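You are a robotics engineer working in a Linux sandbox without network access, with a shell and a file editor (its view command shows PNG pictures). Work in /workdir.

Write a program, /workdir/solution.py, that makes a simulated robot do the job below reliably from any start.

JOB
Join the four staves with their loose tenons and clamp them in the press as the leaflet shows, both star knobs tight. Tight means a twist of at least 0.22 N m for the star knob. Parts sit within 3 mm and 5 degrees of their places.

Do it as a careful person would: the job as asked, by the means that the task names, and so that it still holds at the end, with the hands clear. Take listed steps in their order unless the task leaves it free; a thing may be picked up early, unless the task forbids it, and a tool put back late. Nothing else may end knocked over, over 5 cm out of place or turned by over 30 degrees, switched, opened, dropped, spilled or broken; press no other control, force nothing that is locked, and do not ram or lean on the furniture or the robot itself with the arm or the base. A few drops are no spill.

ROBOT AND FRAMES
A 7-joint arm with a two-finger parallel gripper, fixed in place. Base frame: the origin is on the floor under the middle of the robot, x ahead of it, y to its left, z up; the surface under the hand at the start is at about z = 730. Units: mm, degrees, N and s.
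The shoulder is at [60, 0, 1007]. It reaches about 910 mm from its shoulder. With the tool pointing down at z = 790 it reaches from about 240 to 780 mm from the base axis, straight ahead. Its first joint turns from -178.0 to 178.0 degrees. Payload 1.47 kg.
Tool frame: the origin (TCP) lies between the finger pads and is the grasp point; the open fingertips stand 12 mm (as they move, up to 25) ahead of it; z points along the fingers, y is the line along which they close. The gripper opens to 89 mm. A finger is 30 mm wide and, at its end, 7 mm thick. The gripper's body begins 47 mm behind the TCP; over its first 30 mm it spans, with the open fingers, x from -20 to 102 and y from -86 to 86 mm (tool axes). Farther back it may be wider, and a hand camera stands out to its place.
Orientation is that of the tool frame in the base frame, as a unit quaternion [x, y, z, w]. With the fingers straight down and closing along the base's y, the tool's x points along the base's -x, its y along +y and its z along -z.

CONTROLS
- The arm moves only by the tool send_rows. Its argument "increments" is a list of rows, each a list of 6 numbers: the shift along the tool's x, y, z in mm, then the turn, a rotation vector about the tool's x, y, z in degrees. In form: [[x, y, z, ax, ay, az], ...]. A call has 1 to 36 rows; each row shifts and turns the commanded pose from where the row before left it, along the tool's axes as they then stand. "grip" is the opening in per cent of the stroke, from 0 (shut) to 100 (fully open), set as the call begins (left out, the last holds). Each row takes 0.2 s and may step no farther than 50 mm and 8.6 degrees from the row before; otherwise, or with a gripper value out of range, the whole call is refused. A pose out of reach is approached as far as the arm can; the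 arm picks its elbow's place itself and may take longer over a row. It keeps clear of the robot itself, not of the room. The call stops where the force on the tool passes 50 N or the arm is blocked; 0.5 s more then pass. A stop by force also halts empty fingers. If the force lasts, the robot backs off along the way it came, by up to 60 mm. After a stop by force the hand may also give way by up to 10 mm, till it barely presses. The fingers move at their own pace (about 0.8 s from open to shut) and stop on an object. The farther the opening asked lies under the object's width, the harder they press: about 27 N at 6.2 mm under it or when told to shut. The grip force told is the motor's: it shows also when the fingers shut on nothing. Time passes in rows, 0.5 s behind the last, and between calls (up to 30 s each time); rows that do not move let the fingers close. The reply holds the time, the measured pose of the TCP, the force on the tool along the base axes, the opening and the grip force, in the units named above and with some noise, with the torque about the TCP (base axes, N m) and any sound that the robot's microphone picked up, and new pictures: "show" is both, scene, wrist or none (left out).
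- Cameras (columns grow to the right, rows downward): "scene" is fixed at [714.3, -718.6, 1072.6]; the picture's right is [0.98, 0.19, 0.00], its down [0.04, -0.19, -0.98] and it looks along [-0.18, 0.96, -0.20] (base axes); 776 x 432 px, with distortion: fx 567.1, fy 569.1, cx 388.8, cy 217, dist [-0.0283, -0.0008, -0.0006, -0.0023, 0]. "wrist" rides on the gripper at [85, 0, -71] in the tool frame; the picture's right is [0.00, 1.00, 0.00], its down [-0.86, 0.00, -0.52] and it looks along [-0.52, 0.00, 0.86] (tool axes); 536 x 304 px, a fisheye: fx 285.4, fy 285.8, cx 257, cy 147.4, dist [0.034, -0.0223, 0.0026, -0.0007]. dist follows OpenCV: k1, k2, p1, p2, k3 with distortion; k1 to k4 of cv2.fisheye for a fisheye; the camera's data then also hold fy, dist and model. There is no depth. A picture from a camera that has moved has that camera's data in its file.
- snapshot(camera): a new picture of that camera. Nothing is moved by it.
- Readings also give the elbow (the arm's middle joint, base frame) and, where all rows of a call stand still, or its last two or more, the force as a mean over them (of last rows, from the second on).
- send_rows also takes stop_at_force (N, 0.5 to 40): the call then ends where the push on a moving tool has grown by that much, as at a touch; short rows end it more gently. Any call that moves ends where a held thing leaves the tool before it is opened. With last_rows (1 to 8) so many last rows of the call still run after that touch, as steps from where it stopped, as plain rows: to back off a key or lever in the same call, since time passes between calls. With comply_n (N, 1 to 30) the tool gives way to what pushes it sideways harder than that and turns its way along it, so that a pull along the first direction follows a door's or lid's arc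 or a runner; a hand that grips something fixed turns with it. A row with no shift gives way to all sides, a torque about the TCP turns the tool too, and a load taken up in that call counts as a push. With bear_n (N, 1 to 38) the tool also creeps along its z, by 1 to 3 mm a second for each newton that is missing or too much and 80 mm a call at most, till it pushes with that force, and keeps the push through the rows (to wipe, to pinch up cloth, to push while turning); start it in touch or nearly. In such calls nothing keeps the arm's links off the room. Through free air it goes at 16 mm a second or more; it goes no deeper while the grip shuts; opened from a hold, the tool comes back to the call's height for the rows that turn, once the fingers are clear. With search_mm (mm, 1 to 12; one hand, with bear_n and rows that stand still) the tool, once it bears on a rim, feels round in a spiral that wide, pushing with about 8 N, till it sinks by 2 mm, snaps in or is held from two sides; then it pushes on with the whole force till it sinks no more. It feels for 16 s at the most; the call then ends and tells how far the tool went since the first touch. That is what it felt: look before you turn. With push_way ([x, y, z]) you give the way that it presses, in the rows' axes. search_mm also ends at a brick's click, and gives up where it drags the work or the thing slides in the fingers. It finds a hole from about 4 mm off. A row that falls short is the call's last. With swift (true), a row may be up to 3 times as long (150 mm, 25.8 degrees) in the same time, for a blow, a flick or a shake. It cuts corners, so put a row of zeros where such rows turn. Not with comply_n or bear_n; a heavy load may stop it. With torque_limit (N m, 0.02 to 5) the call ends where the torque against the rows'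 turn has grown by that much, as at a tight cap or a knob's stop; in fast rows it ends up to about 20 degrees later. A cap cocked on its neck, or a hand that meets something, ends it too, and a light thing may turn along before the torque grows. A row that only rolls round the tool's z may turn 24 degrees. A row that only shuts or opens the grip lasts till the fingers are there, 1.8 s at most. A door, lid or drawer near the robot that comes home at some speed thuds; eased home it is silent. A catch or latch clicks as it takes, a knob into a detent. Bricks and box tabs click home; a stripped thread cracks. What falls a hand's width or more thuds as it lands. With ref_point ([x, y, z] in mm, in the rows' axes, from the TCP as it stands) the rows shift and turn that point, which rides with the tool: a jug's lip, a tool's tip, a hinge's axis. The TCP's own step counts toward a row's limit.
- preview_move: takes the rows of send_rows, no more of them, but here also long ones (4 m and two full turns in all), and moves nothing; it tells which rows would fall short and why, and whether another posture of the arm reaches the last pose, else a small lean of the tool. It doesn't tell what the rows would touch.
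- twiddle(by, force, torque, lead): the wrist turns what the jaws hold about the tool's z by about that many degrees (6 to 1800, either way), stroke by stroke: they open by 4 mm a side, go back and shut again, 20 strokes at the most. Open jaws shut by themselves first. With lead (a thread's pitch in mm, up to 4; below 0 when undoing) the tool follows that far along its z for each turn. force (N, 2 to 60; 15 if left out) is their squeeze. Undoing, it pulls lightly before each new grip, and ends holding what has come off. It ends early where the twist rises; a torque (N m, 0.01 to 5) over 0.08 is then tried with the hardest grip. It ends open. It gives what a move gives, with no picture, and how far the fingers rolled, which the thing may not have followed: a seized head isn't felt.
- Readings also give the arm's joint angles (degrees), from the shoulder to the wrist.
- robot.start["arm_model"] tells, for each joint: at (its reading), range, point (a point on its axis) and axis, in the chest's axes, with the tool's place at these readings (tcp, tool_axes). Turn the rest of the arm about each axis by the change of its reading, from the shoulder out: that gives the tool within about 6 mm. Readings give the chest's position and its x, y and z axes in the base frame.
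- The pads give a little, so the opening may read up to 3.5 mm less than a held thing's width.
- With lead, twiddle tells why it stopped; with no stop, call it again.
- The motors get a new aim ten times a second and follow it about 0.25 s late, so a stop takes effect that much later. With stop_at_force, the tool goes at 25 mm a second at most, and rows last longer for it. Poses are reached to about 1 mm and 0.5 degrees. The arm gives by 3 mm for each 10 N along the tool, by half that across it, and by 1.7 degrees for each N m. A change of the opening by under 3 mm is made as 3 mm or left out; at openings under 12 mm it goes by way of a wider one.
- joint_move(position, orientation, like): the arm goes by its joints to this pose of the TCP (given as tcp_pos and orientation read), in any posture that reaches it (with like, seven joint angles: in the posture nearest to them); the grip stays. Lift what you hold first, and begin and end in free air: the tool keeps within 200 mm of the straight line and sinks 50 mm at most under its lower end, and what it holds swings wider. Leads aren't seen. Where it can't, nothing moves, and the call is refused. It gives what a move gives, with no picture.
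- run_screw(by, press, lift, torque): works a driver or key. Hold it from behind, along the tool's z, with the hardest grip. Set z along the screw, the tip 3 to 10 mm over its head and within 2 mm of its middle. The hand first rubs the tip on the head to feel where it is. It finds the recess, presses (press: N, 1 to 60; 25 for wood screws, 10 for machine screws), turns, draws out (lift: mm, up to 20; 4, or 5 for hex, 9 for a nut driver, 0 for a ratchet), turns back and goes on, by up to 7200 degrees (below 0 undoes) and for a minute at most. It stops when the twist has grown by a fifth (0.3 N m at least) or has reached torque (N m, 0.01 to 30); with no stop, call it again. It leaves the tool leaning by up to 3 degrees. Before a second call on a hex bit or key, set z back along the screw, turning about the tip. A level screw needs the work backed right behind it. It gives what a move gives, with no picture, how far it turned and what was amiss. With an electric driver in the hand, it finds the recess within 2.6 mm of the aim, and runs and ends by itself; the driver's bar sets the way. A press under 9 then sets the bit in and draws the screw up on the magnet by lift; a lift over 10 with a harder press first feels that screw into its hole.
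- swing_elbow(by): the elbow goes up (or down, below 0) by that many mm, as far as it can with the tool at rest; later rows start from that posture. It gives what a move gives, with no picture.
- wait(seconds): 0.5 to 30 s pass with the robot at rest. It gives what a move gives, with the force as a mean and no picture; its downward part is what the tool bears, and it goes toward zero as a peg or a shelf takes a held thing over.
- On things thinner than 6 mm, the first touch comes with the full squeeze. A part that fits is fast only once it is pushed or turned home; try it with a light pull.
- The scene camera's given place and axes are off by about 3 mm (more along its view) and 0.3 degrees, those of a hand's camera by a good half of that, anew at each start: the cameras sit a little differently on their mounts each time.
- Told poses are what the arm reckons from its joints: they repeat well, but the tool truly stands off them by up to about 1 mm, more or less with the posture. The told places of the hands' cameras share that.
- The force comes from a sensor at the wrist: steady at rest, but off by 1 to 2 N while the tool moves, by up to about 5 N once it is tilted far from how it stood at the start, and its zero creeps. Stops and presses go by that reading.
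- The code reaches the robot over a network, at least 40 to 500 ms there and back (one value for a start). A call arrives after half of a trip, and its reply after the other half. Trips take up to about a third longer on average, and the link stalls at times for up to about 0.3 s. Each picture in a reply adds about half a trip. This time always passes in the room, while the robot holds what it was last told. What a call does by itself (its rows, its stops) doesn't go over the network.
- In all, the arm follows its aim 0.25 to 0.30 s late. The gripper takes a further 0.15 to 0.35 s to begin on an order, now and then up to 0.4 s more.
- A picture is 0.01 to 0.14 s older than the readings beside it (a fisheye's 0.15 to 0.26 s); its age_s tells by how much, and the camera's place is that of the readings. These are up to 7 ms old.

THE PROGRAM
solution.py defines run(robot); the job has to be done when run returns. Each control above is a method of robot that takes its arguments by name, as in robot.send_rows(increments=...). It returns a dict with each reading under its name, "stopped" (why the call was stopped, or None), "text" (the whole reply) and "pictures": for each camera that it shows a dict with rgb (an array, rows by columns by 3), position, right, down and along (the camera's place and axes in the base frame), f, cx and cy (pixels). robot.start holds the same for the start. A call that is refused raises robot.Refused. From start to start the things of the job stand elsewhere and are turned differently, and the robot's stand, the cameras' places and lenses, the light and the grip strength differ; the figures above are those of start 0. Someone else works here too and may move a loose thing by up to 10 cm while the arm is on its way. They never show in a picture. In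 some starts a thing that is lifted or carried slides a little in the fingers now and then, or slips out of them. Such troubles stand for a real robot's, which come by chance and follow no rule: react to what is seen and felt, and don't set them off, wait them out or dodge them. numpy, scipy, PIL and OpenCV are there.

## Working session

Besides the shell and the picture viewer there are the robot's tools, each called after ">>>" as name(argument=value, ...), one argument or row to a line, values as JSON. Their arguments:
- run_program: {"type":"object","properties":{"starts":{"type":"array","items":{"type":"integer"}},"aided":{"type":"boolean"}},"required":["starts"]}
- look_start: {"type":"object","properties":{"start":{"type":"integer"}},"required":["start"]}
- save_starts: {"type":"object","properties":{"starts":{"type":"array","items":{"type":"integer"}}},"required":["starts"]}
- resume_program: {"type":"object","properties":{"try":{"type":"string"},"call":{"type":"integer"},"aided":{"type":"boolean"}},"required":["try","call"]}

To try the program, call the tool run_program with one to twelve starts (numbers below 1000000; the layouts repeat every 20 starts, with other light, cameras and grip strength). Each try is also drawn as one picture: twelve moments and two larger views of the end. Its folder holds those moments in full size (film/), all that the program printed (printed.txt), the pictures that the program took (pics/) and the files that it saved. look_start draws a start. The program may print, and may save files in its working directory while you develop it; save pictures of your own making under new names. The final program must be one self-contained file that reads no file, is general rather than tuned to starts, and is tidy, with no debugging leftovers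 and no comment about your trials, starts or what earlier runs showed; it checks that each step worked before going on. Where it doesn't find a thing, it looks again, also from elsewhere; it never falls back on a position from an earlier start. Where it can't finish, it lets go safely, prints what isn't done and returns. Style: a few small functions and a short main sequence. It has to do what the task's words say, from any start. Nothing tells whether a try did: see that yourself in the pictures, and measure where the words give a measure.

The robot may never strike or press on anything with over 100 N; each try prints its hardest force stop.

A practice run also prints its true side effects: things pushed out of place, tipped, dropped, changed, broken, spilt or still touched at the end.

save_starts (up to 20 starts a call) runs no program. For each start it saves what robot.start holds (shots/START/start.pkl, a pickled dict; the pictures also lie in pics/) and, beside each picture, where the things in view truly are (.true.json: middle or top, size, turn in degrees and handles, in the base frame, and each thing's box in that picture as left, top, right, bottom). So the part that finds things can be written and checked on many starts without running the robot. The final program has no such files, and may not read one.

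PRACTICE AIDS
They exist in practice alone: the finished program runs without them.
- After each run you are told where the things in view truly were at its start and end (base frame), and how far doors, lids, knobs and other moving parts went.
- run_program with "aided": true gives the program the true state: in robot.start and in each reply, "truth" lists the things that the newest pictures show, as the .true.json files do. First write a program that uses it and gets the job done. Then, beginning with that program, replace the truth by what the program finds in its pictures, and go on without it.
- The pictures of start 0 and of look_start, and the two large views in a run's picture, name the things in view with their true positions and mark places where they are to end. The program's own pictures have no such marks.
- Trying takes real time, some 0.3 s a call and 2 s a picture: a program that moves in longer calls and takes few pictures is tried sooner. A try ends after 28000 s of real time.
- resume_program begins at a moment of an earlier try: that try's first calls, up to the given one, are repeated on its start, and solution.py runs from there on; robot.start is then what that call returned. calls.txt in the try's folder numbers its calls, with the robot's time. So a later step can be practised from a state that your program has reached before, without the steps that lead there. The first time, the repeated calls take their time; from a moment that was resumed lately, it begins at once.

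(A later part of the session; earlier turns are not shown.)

View /workdir/tmp/m0.png

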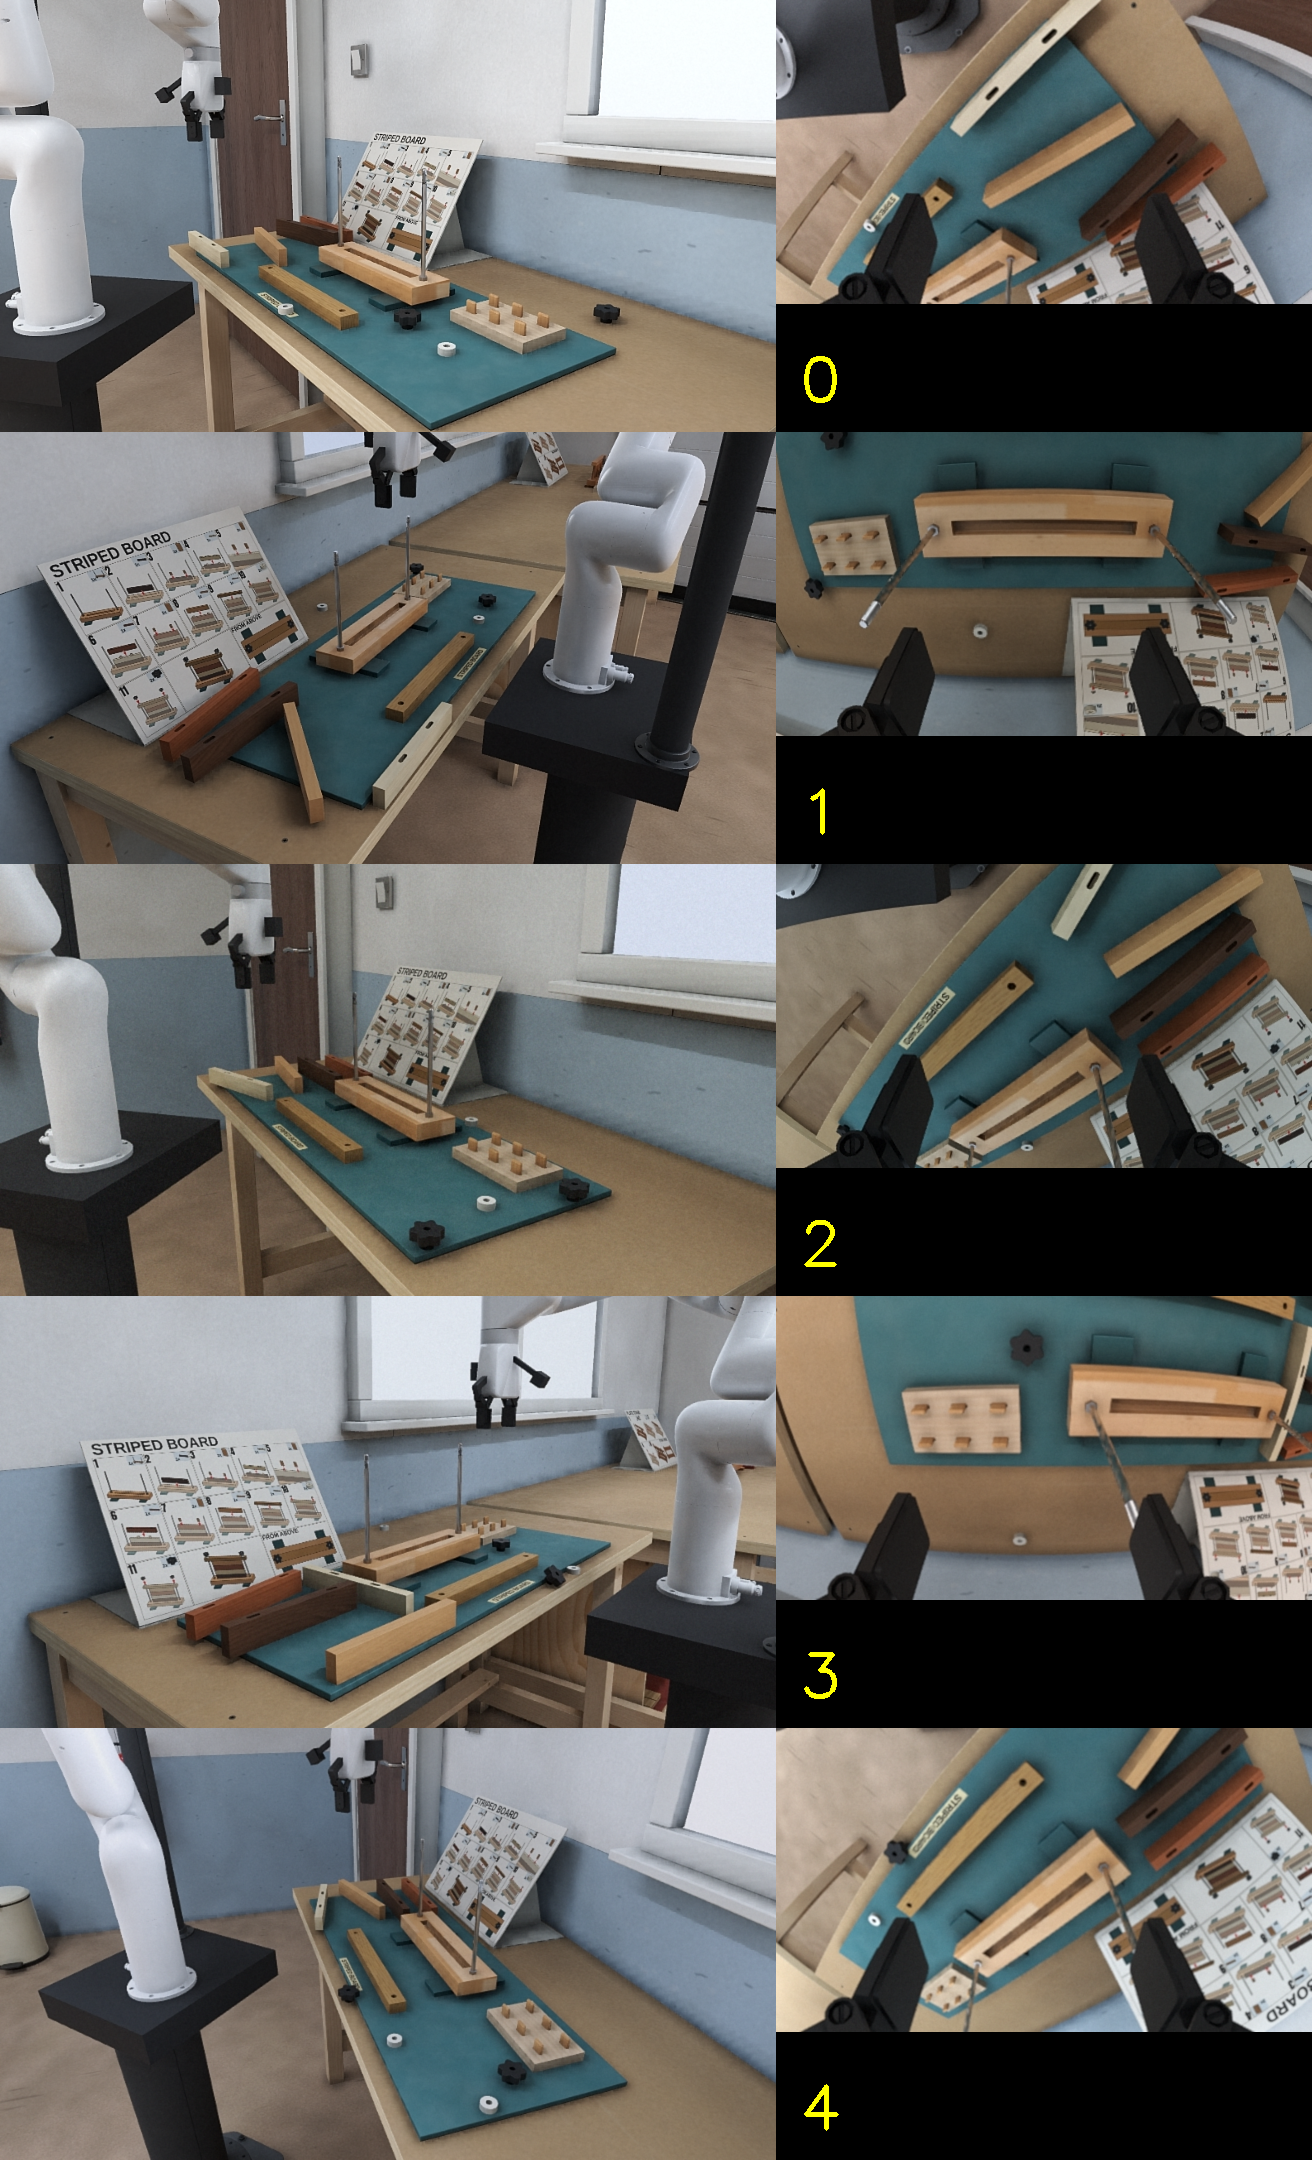

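View /workdir/tmp/m1.png

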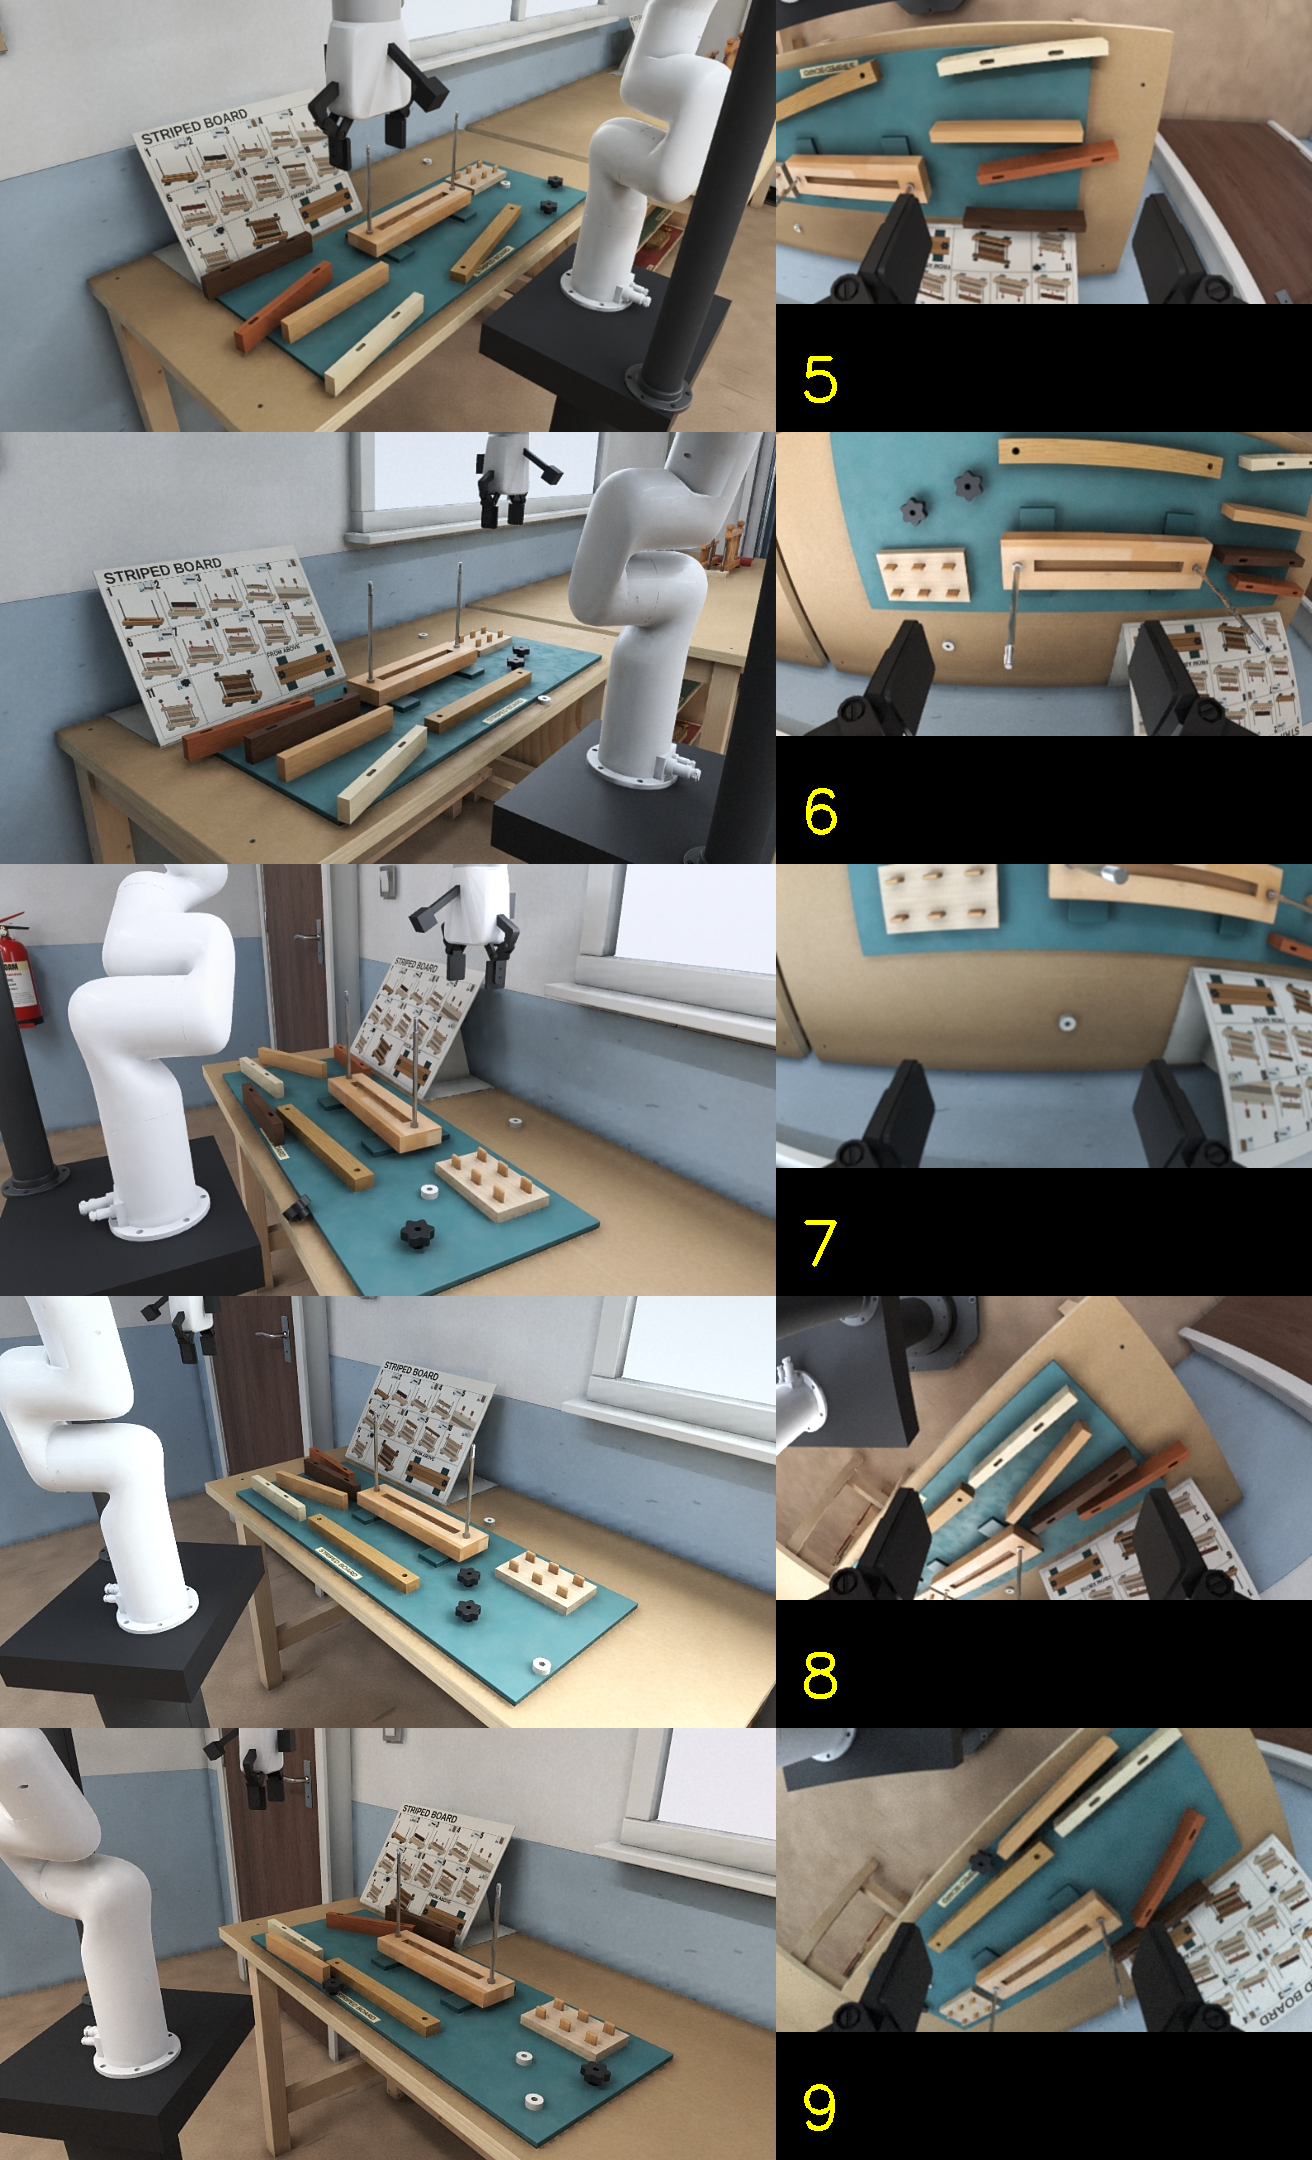

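View /workdir/tmp/m2.png

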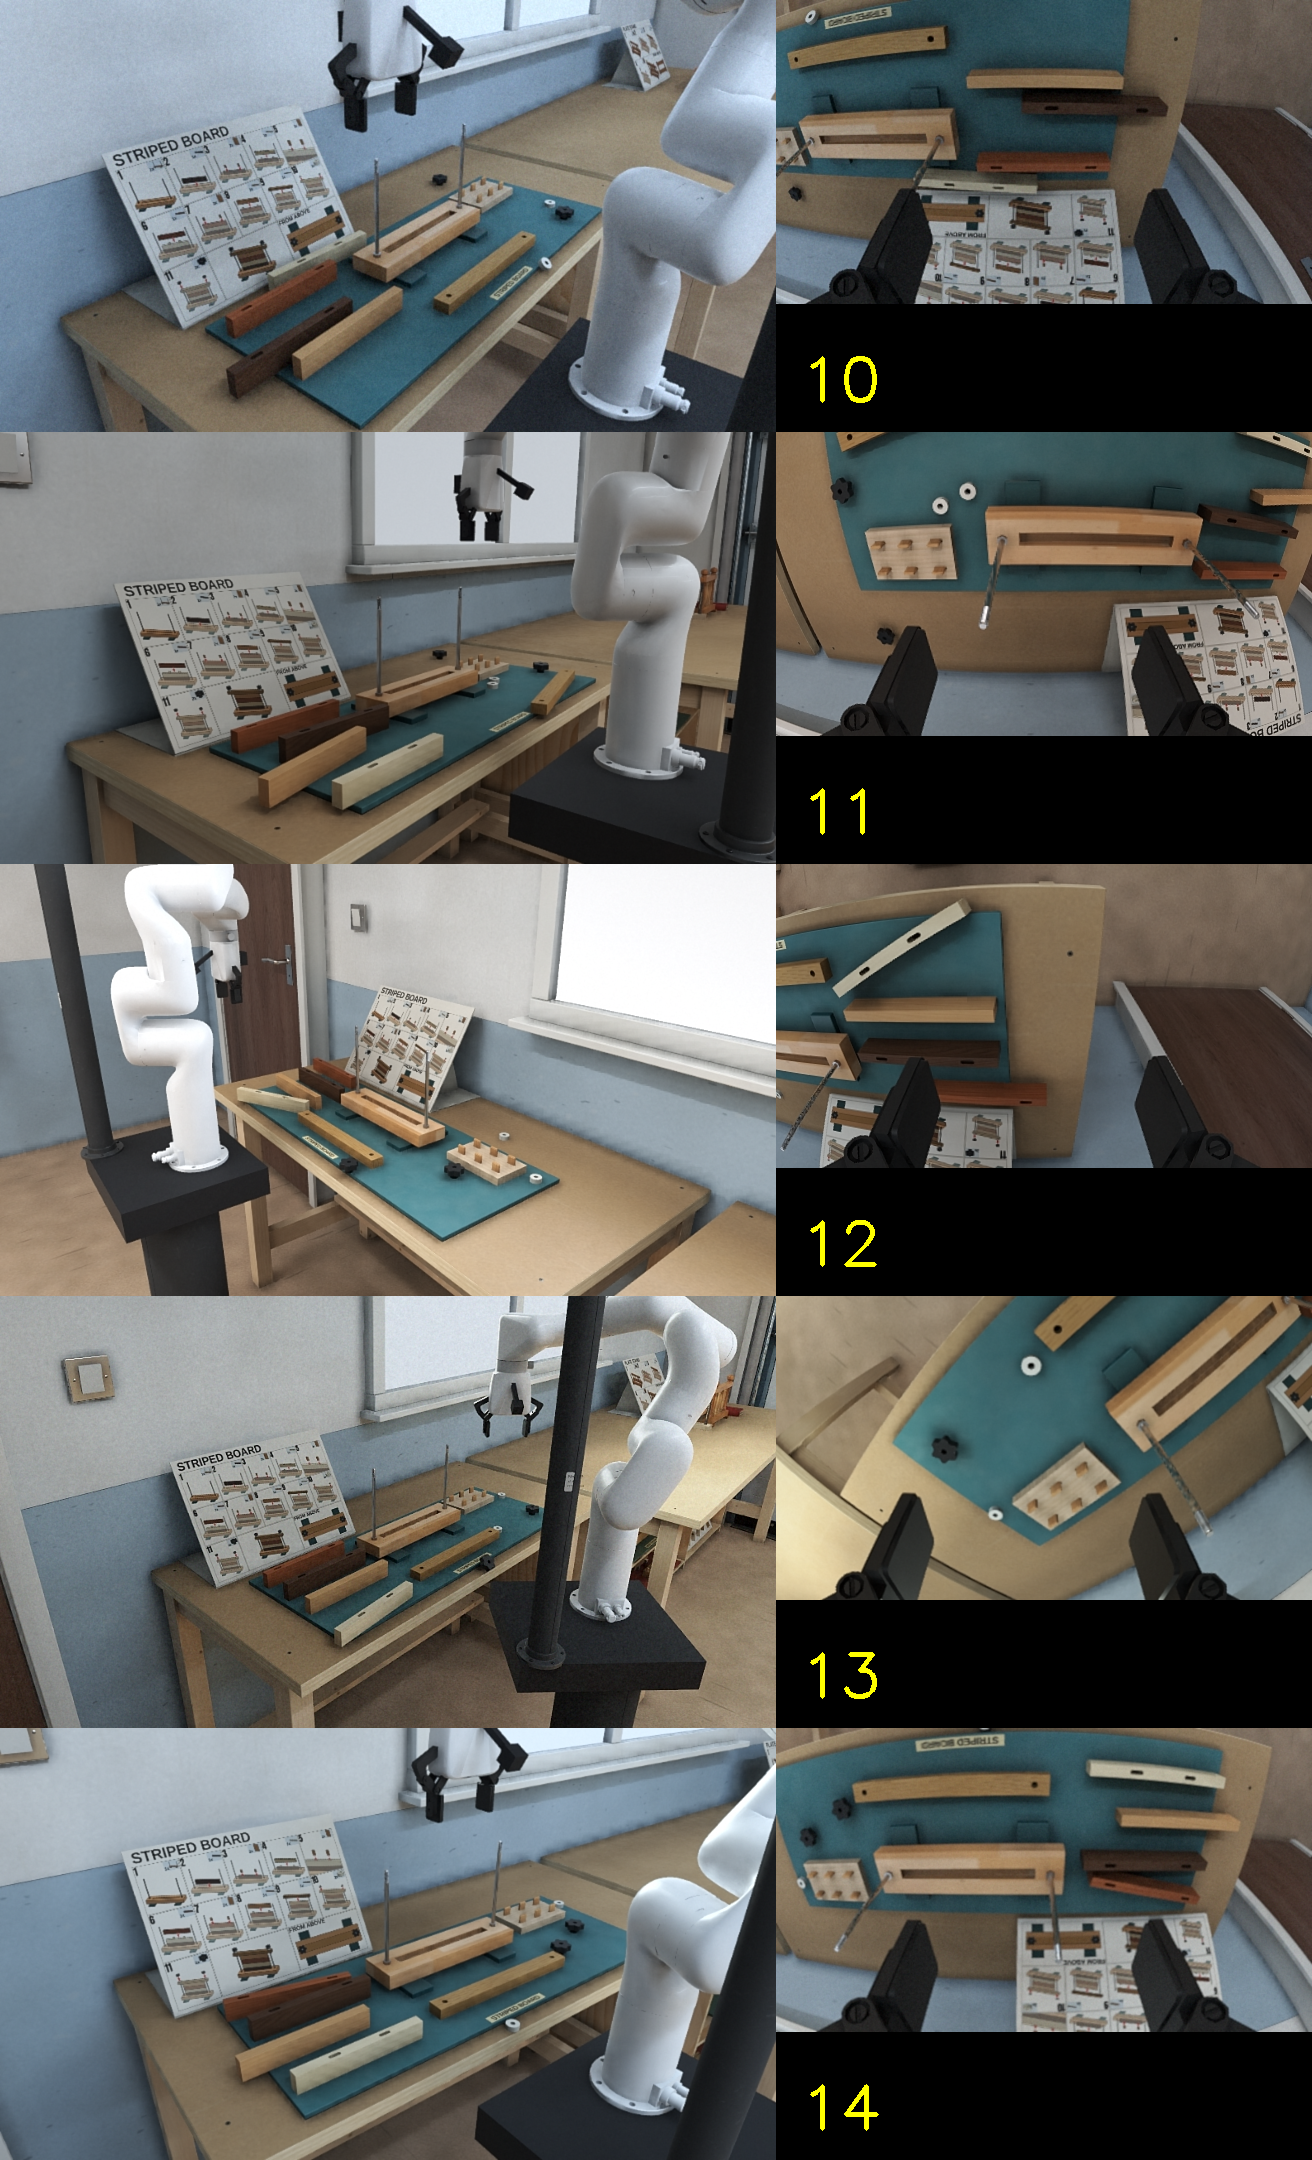

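View /workdir/tmp/m3.png

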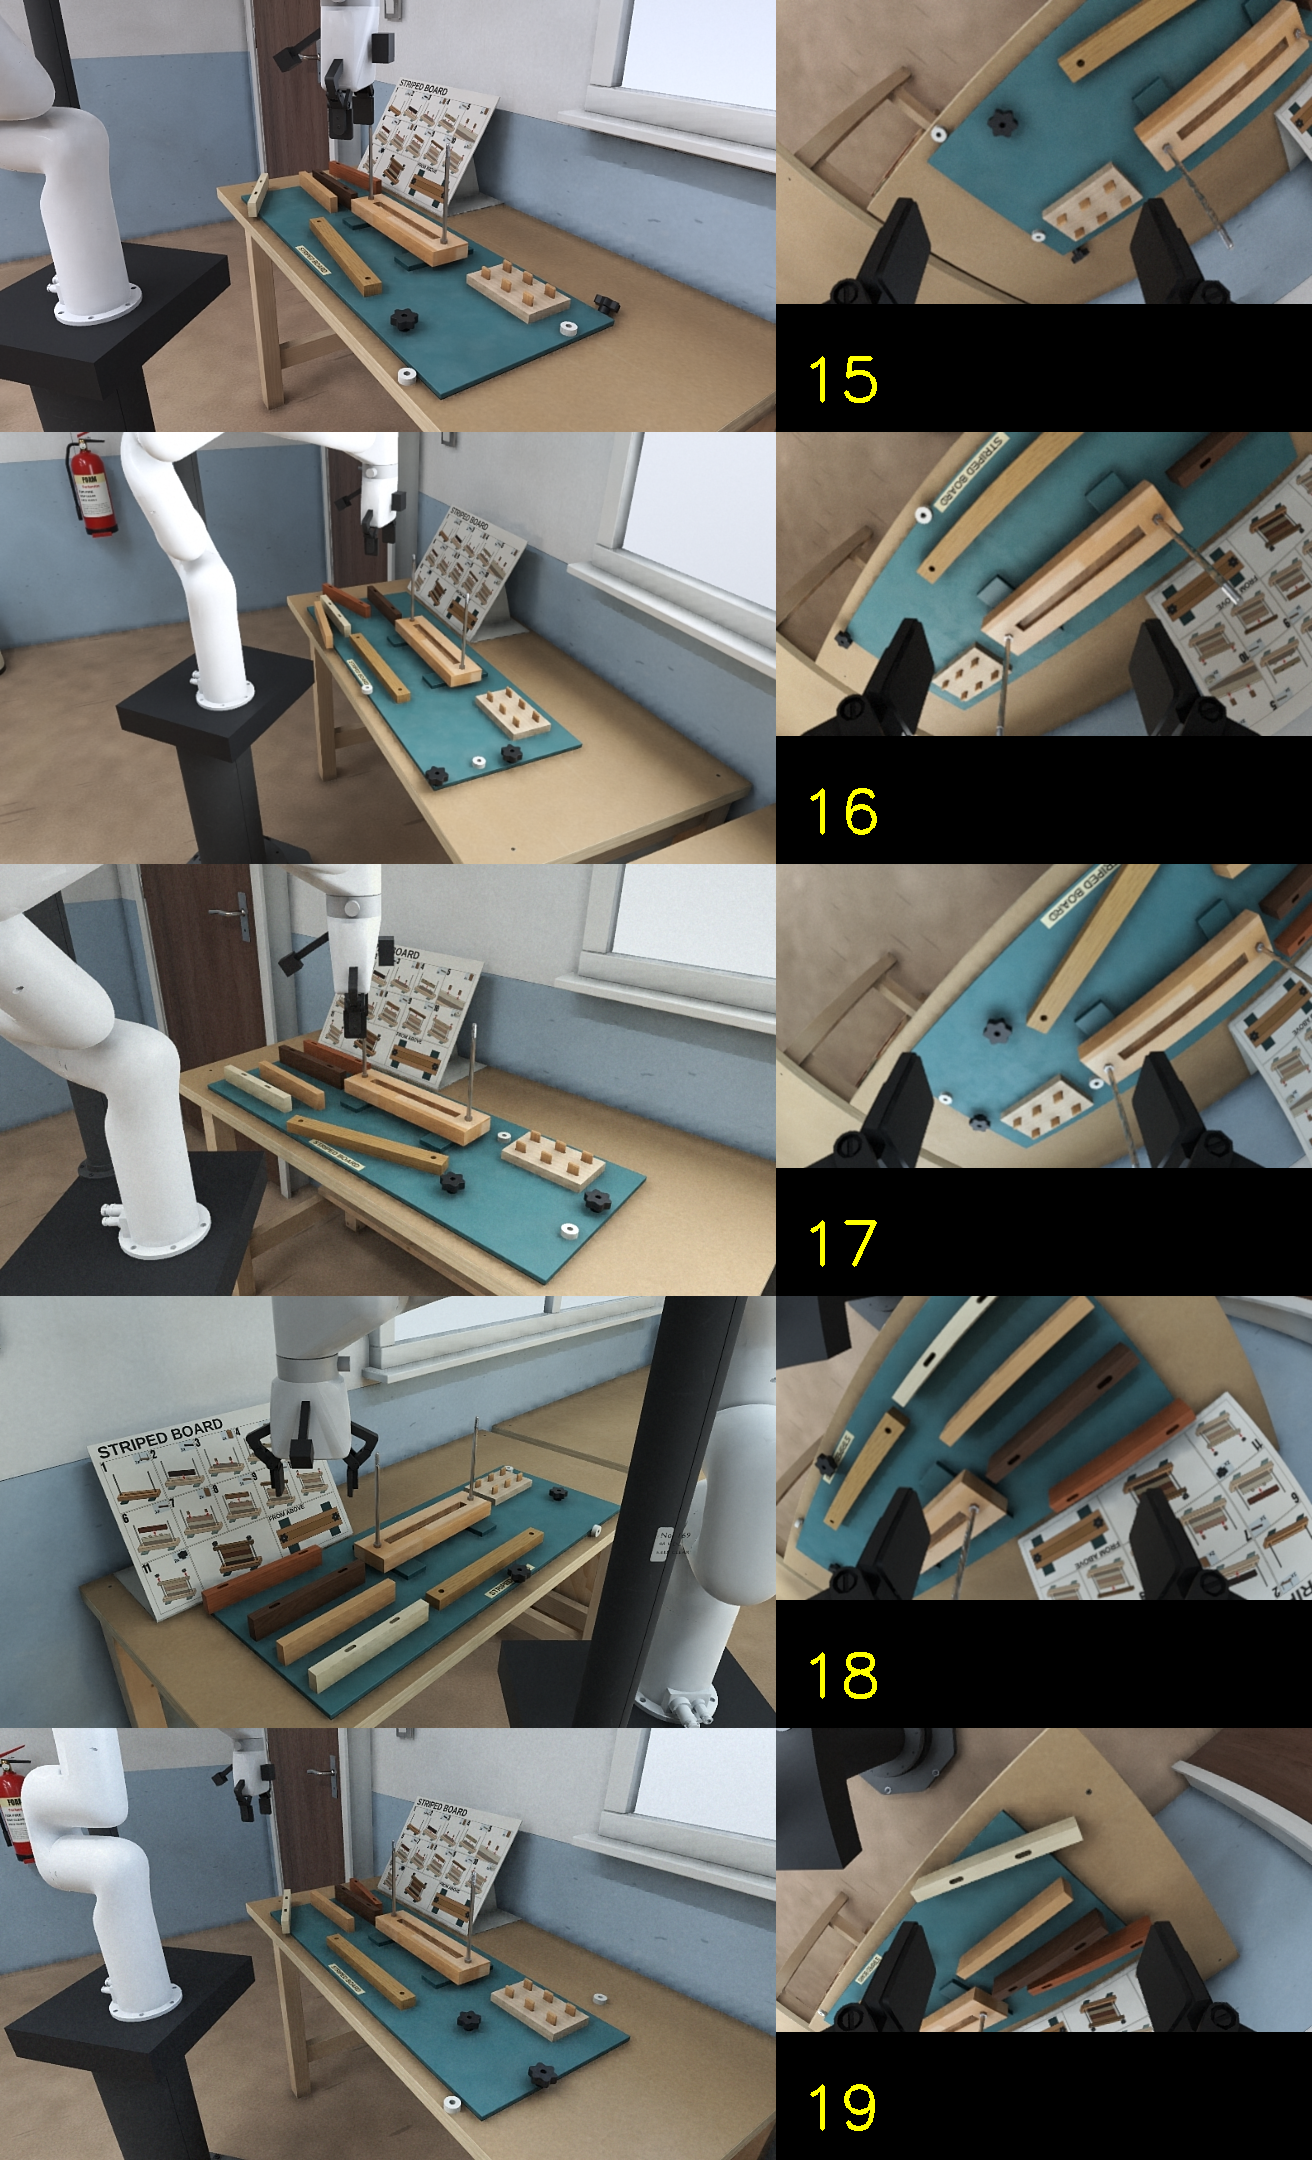

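```bash
cd /workdir; cat > tmp/base.py <<'E'
import numpy as np, cv2, pickle, json, time
from scipy.spatial.transform import Rotation as Rot
def Rdown(yaw):
    "tool down; camera looks toward the base direction yaw (deg)"
    return Rot.from_euler('z',yaw,degrees=True).as_matrix()@np.diag([-1.,1,-1])
class Arm:
    def __init__(s,robot):
        s.r=robot; s.take(robot.start); s.n=0; s.log=[]
    def take(s,o):
        s.o=o; s.p=np.array(o['tcp_pos'],float); s.R=Rot.from_quat(o['orientation']).as_matrix(); return o
    def rows(s,p,R,step=40,ang=8):
        rv=Rot.from_matrix(s.R.T@R).as_rotvec(degrees=True); d=np.array(p,float)-s.p
        n=max(1,int(np.ceil(max(np.linalg.norm(d)/step,np.linalg.norm(rv)/ang))))
        out=[];Q=s.R.copy();dR=Rot.from_rotvec(rv/n,degrees=True).as_matrix()
        for i in range(n):
            out.append([*(Q.T@d/n),*(rv/n)]);Q=Q@dR
        return [[float(x) for x in r] for r in out]
    def go(s,p,R=None,step=40,**k):
        R=s.R if R is None else R
        rows=s.rows(p,R,step)
        while rows:
            s.take(s.r.send_rows(increments=rows[:36],**k)); rows=rows[36:]
            if s.o['stopped']: print('STOP',s.o['stopped']);break
        print('go',np.round(p,1),'err',np.round(s.p-p,1),round(np.degrees(Rot.from_matrix(s.R.T@R).magnitude()),2),'F',s.o['ft_force'],'op',s.o['opening'],'J',s.o['joint angles'],'t',s.o['time'])
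        return s.o
    def snap(s,name,cam='wrist'):
        o=s.r.snapshot(camera=cam); pic=dict(o['pictures'][cam]); pic['tcp']=s.p;pic['R']=s.R;pic['truth']=o.get('truth');pic['opening']=s.o['opening']
        pickle.dump(pic,open(f'{name}.pkl','wb')); return o
E
cat tmp/base.py > solution.py; cat >> solution.py <<'E'
def run(robot):
    a=Arm(robot)
    print(robot.start['truth'])
    a.go([450,130,1100],Rdown(0))
    o=a.snap('over'); print(o['text']); print(o.keys()); print(o.get('truth'))
    R=Rdown(0)@Rot.from_euler('y',25,degrees=True).as_matrix()
    al=R@np.array([-.52,0,.86]); print(al)
    if al[0]<0.5:
        R=Rdown(0)@Rot.from_euler('y',-25,degrees=True).as_matrix(); al=R@np.array([-.52,0,.86])
    up=np.array([.454,0,.891]); k=0
    for h in (230,150,80):
        for y in ((-10,130,270) if h!=150 else (270,130,-10)):
            t=np.array([640,y,730])+up*(h-25)
            c=t-al*190
            a.go(c-R@np.array([85,0,-71]),R); o=a.snap(f'leaf{k}');k+=1
    print(o.get('truth'))
    a.go([450,-10,1100],Rdown(0))
E
```

```text
(no output)
```

>>> run_program(
  starts=[12],
  aided=true,
)

```text
start 12: the program ran to its end; ended at 31 s after 21 calls; force stops 0; side effects: none; picture: runs/003_start12/film.png
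truly, at the start (base frame, mm): walnut stave middle [490.0, 195.0, 761.0], turned -90.0 degrees; loose tenon middle [516.0, -355.0, 760.0], turned -90.0 degrees; loose tenon middle [516.0, -405.0, 760.0], turned -90.0 degrees; maple stave middle [328.0, 178.0, 757.0], turned -64.0 degrees; loose tenon middle [516.0, -455.0, 760.0], turned -90.0 degrees; loose tenon middle [564.0, -355.0, 760.0], turned -90.0 degrees; cherry stave middle [579.0, 267.0, 758.0], turned 88.0 degrees; loose tenon middle [564.0, -405.0, 760.0], turned -90.0 degrees; loose tenon middle [564.0, -455.0, 760.0], turned -90.0 degrees; beech stave middle [415.0, 195.0, 759.0], turned -90.0 degrees; clamp bar middle [350.0, -110.0, 751.0], turned -90.0 degrees; nylon spacer middle [572.0, -515.0, 745.0], turned 41.0 degrees; nylon spacer middle [690.0, -325.0, 735.0], turned 26.0 degrees; star knob middle [292.0, -247.0, 752.0], turned 45.0 degrees; star knob middle [452.0, -399.0, 752.0], turned -46.0 degrees
truly, at the end (base frame, mm): walnut stave middle [503.0, 439.0, 751.0], turned -95.0 degrees; loose tenon middle [516.0, -353.0, 760.0], turned -90.0 degrees; loose tenon middle [516.0, -403.0, 760.0], turned -90.0 degrees; maple stave middle [328.0, 180.0, 757.0], turned -64.0 degrees; loose tenon middle [516.0, -453.0, 760.0], turned -90.0 degrees; loose tenon middle [564.0, -353.0, 760.0], turned -90.0 degrees; cherry stave middle [588.0, 427.0, 750.0], turned 82.0 degrees; loose tenon middle [564.0, -403.0, 760.0], turned -90.0 degrees; loose tenon middle [564.0, -453.0, 760.0], turned -90.0 degrees; beech stave middle [415.0, 197.0, 759.0], turned -90.0 degrees; clamp bar middle [350.0, -108.0, 751.0], turned -90.0 degrees; nylon spacer middle [572.0, -514.0, 745.0], turned 41.0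 degrees; nylon spacer middle [690.0, -325.0, 735.0], turned 26.0 degrees; star knob middle [292.0, -246.0, 752.0], turned 45.0 degrees; star knob middle [452.0, -398.0, 752.0], turned -46.0 degrees; panel press middle [501.0, 151.0, 854.0], turned -93.0 degrees
[ 3.8  3.  -0.9] 0.31 F [-0.7, -6.3, 0.0] op 88.8 J [15.5, 25.1, 13.0, 110.7, -38.7, 26.9, -121.4] t 26.8
[{'name': 'walnut stave', 'centre': [503.0, 439.0, 751.0], 'size': [228.0, 18.0, 42.0], 'yaw': -95.0, 'tilt': 0, 'foot_top_z': [730.0, 772.0]}, {'name': 'loose tenon', 'centre': [516.0, -353.0, 760.0], 'size': [20.0, 6.0, 30.0], 'yaw': -90.0, 'tilt': 0, 'foot_top_z': [745.0, 775.0]}, {'name': 'loose tenon', 'centre': [516.0, -403.0, 760.0], 'size': [20.0, 6.0, 30.0], 'yaw': -90.0, 'tilt': 0, 'foot_top_z': [745.0, 775.0]}, {'name': 'maple stave', 'centre': [328.0, 179.0, 757.0], 'size': [228.0, 18.0, 34.0], 'yaw': -64.0, 'tilt': 0, 'foot_top_z': [740.0, 774.0]}, {'name': 'loose tenon', 'centre': [516.0, -453.0, 760.0], 'size': [20.0, 6.0, 30.0], 'yaw': -90.0, 'tilt': 0, 'foot_top_z': [745.0, 775.0]}, {'name': 'loose tenon', 'centre': [564.0, -353.0, 760.0], 'size': [20.0, 6.0, 30.0], 'yaw': -90.0, 'tilt': 0, 'foot_top_z': [745.0, 775.0]}, {'name': 'cherry stave', 'centre': [588.0, 427.0, 750.0], 'size': [228.0, 18.0, 36.0], 'yaw': 82.0, 'tilt': 5, 'foot_top_z': [723.0, 777.0]}, {'name': 'loose tenon', 'centre': [564.0, -403.0, 760.0], 'size': [20.0, 6.0, 30.0], 'yaw': -90.0, 'tilt': 0, 'foot_top_z': [745.0, 775.0]}, {'name': 'loose tenon', 'centre': [564.0, -453.0, 760.0], 'size': [20.0, 6.0, 30.0], 'yaw': -90.0, 'tilt': 0, 'foot_top_z': [745.0, 775.0]}, {'name': 'beech stave', 'centre': [415.0, 197.0, 759.0], 'size': [228.0, 18.0, 38.0], 'yaw': -90.0, 'tilt': 0, 'foot_top_z': [740.0, 778.0]}, {'name': 'clamp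 bar', 'centre': [350.0, -108.0, 751.0], 'size': [320.0, 32.0, 22.0], 'yaw': -90.0, 'tilt': 0, 'foot_top_z': [740.0, 762.0]}, {'name': 'nylon spacer', 'centre': [572.0, -514.0, 745.0], 'size': [24.0, 23.0, 10.0], 'yaw': 41.0, 'tilt': 0, 'foot_top_z': [740.0, 750.0]}, {'name': 'nylon spacer', 'centre': [690.0, -325.0, 735.0], 'size': [24.0, 23.0, 10.0], 'yaw': 26.0, 'tilt': 0, 'foot_top_z': [730.0, 740.0]}, {'name': 'star knob', 'centre': [292.0, -246.0, 752.0], 'size': [42.0, 38.0, 23.0], 'yaw': 45.0, 'tilt': 0, 'foot_top_z': [740.0, 763.0]}, {'name': 'star knob', 'centre': [452.0, -398.0, 752.0], 'size': [42.0, 38.0, 23.0], 'yaw': -46.0, 'tilt': 0, 'foot_top_z': [740.0, 763.0]}, {'name': 'panel press', 'centre': [501.0, 151.0, 854.0], 'size': [320.0, 150.0, 227.0], 'yaw': -93.0, 'tilt': 0, 'foot_top_z': [740.0, 967.0]}]
go [ 450  -10 1100] err [-8.2 10.1  1.6] 1.49 F [-0.1, 0.4, -0.4] op 88.8 J [12.0, -18.7, -9.6, 113.4, -3.2, 85.0, -175.4] t 30.5
```

View /workdir/runs/003_start12/film.png

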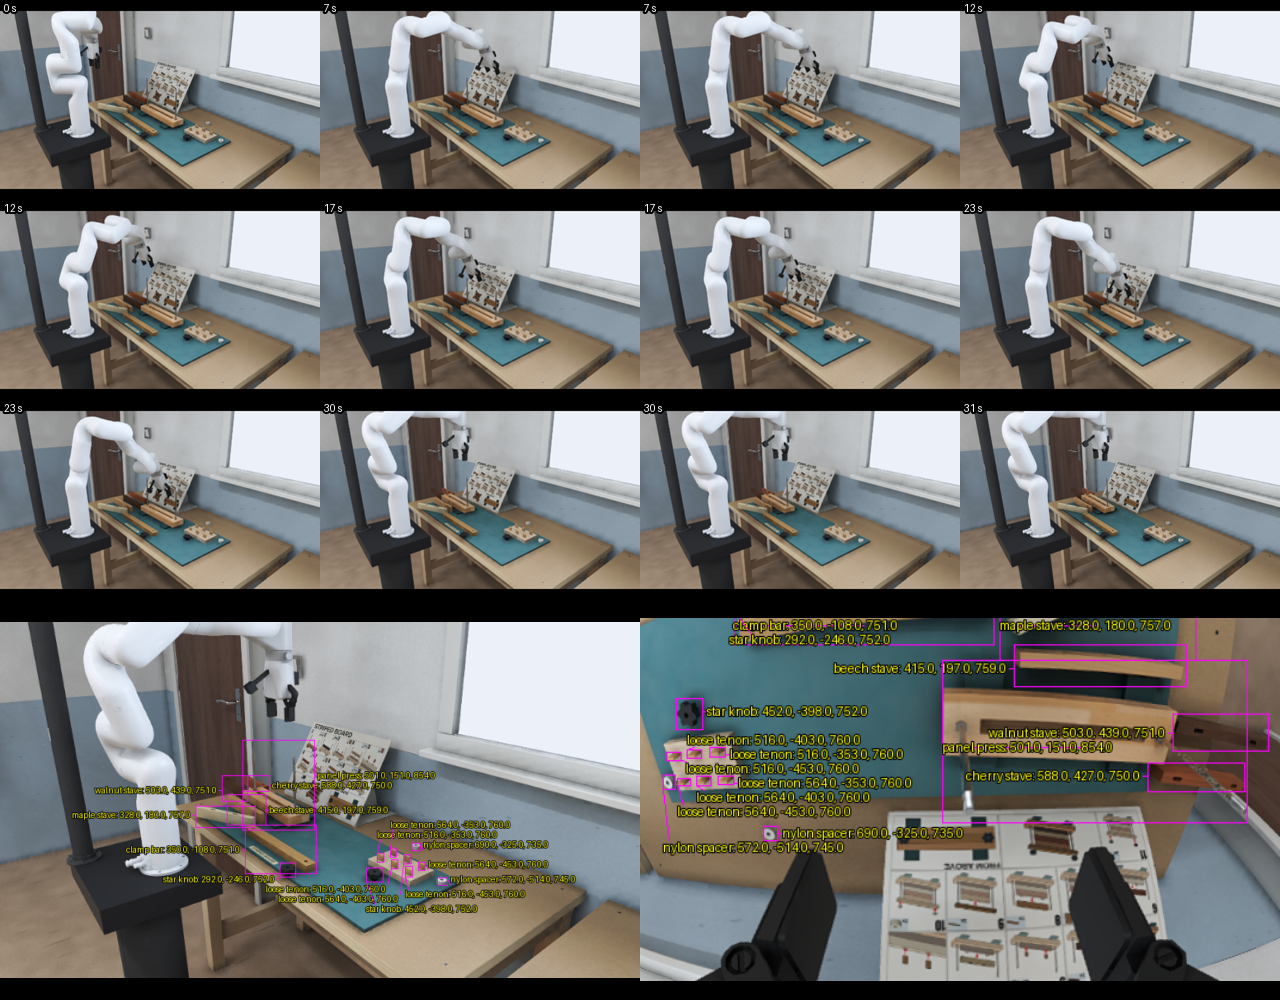

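```bash
cd /workdir/runs/003_start12; ls . pics film; cut -c1-250 printed.txt; head -30 calls.txt
```

```text
.:
calls.txt
film
film.png
leaf0.pkl
leaf1.pkl
leaf2.pkl
leaf3.pkl
leaf4.pkl
leaf5.pkl
leaf6.pkl
leaf7.pkl
leaf8.pkl
over.pkl
pics
printed.txt
solution.py

film:
00_0s.png
01_7s.png
02_7s.png
03_12s.png
04_12s.png
05_17s.png
06_17s.png
07_23s.png
08_23s.png
09_30s.png
10_30s.png
11_31s.png

pics:
000_scene.json
000_scene.png
000_wrist.json
000_wrist.png
002_wrist.json
002_wrist.png
005_wrist.json
005_wrist.png
007_wrist.json
007_wrist.png
010_wrist.json
010_wrist.png
012_wrist.json
012_wrist.png
015_wrist.json
015_wrist.png
017_wrist.json
017_wrist.png
019_wrist.json
019_wrist.png
022_wrist.json
022_wrist.png
024_wrist.json
024_wrist.png
[{'name': 'walnut stave', 'centre': [490.0, 195.0, 761.0], 'size': [228.0, 18.0, 42.0], 'yaw': -90.0, 'tilt': 0, 'foot_top_z': [740.0, 782.0]}, {'name': 'loose tenon', 'centre': [516.0, -355.0, 760.0], 'size': [20.0, 6.0, 30.0], 'yaw': -90.0, 'tilt':
go [ 450  130 1100] err [ 0.6 -0.2  0.3] 0.28 F [0.1, 0.2, 0.1] op 88.8 J [40.6, -13.6, -19.2, 108.5, -4.3, 84.3, -157.8] t 2.4
taken
dict_keys(['stopped', 'text', 'taken', 'truth', 'pictures'])
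[{'name': 'walnut stave', 'centre': [490.0, 195.0, 761.0], 'size': [228.0, 18.0, 42.0], 'yaw': -90.0, 'tilt': 0, 'foot_top_z': [740.0, 782.0]}, {'name': 'loose tenon', 'centre': [516.0, -355.0, 760.0], 'size': [20.0, 6.0, 30.0], 'yaw': -90.0, 'tilt':
[ 0.10782834  0.         -0.99918619]
go [681.5 -10.  990.6] err [-1.2 -1.  -0.4] 0.26 F [-0.1, -0.3, 0.4] op 88.8 J [-23.6, 12.9, 24.2, 107.6, -8.6, 35.9, -175.2] t 6.6
go [681.5 130.  990.6] err [0.2 0.1 0.3] 0.42 F [-0.2, -0.6, 0.4] op 88.8 J [-9.5, 16.4, 25.2, 102.5, -20.4, 39.8, -153.3] t 8.8
go [681.5 270.  990.6] err [-0.5 -0.5  1. ] 0.37 F [-0.3, 0.1, 0.4] op 88.8 J [5.7, 26.0, 25.4, 88.7, -29.6, 47.7, -137.1] t 11.7
go [645.2 270.  919.3] err [-0.3  0.6 -1.2] 0.24 F [-0.4, -0.1, 0.8] op 88.8 J [6.5, 24.5, 23.4, 102.4, -34.8, 37.0, -129.1] t 14.5
go [645.2 130.  919.3] err [0.3 0.2 0.6] 0.29 F [-0.4, 0.3, 0.3] op 88.8 J [-10.5, 15.1, 24.8, 116.3, -25.2, 27.6, -147.8] t 17.5
go [645.2 -10.  919.3] err [-0.4 -0.8 -1.1] 0.18 F [-0.1, -0.3, 0.1] op 88.8 J [-27.4, 12.2, 26.5, 121.6, -10.9, 22.6, -173.4] t 19.8
go [613.4 -10.  856.9] err [ 0.6 -0.3  1.2] 0.18 F [-0.1, 0.3, 0.3] op 88.8 J [-25.5, 14.2, 22.9, 130.6, -17.2, 11.6, -168.3] t 22.4
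go [613.4 130.  856.9] err [ 1.  -5.7 -1.3] 1.85 F [-1.0, -11.2, 1.4] op 88.8 J [-5.4, 16.5, 17.1, 125.9, -31.2, 15.5, -143.3] t 24.6
go [613.4 270.  856.9] err [ 3.8  3.  -0.9] 0.31 F [-0.7, -6.3, 0.0] op 88.8 J [15.5, 25.1, 13.0, 110.7, -38.7, 26.9, -121.4] t 26.8
[{'name': 'walnut stave', 'centre': [503.0, 439.0, 751.0], 'size': [228.0, 18.0, 42.0], 'yaw': -95.0, 'tilt': 0, 'foot_top_z': [730.0, 772.0]}, {'name': 'loose tenon', 'centre': [516.0, -353.0, 760.0], 'size': [20.0, 6.0, 30.0], 'yaw': -90.0, 'tilt':
go [ 450  -10 1100] err [-8.2 10.1  1.6] 1.49 F [-0.1, 0.4, -0.4] op 88.8 J [12.0, -18.7, -9.6, 113.4, -3.2, 85.0, -175.4] t 30.5
1 2.4 s send_rows
2 2.7 s snapshot
3 6.6 s send_rows
4 6.9 s snapshot
5 8.8 s send_rows
6 9.1 s snapshot
7 11.7 s send_rows
8 12.1 s snapshot
9 14.5 s send_rows
10 14.9 s snapshot
11 17.5 s send_rows
12 17.8 s snapshot
13 19.8 s send_rows
14 20.2 s snapshot
15 22.4 s send_rows
16 22.8 s snapshot
17 24.6 s send_rows
18 24.9 s snapshot
19 26.8 s send_rows
20 27.2 s snapshot
21 30.5 s send_rows
```

```bash
cd /workdir; cat > tmp/cam.py <<'E'
import numpy as np, cv2, pickle
def project(c,P):
    P=np.asarray(P,float); d=P-np.asarray(c['position'])
    x=d@np.asarray(c['right']);y=d@np.asarray(c['down']);z=d@np.asarray(c['along']);k=c['dist']
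    if c['model']=='fisheye':
        r=np.hypot(x,y)+1e-9;t=np.arctan2(r,z);t2=t*t;td=t*(1+t2*(k[0]+t2*(k[1]+t2*(k[2]+t2*k[3]))))
        a,b=td*x/r,td*y/r
    else:
        x=x/z;y=y/z;r2=x*x+y*y;g=1+r2*(k[0]+r2*(k[1]+r2*k[4]))
        a=x*g+2*k[2]*x*y+k[3]*(r2+2*x*x);b=y*g+k[2]*(r2+2*y*y)+2*k[3]*x*y
    return np.stack([c['cx']+c['f']*a,c['cy']+c['fy']*b],-1)
def rect(c,o,eu,ev,w,h,s):
    U,V=np.meshgrid(np.arange(int(w*s))/s,np.arange(int(h*s))/s)
    P=np.asarray(o,float)+U[...,None]*np.asarray(eu,float)+V[...,None]*np.asarray(ev,float)
    m=project(c,P).astype(np.float32)
    return cv2.remap(c['rgb'],m[...,0],m[...,1],cv2.INTER_CUBIC)
E
cd tmp; python3 - <<'E'
from cam import *
ims=[]
for k in range(9):
    c=pickle.load(open(f'../runs/003_start12/leaf{k}.pkl','rb'))
    ims.append(c['rgb'][::-1,::-1])
cv2.imwrite('a.png',np.vstack([np.hstack(ims[i*3:i*3+3]) for i in range(3)])[:,:,::-1])
E
```

```text
(no output)
```

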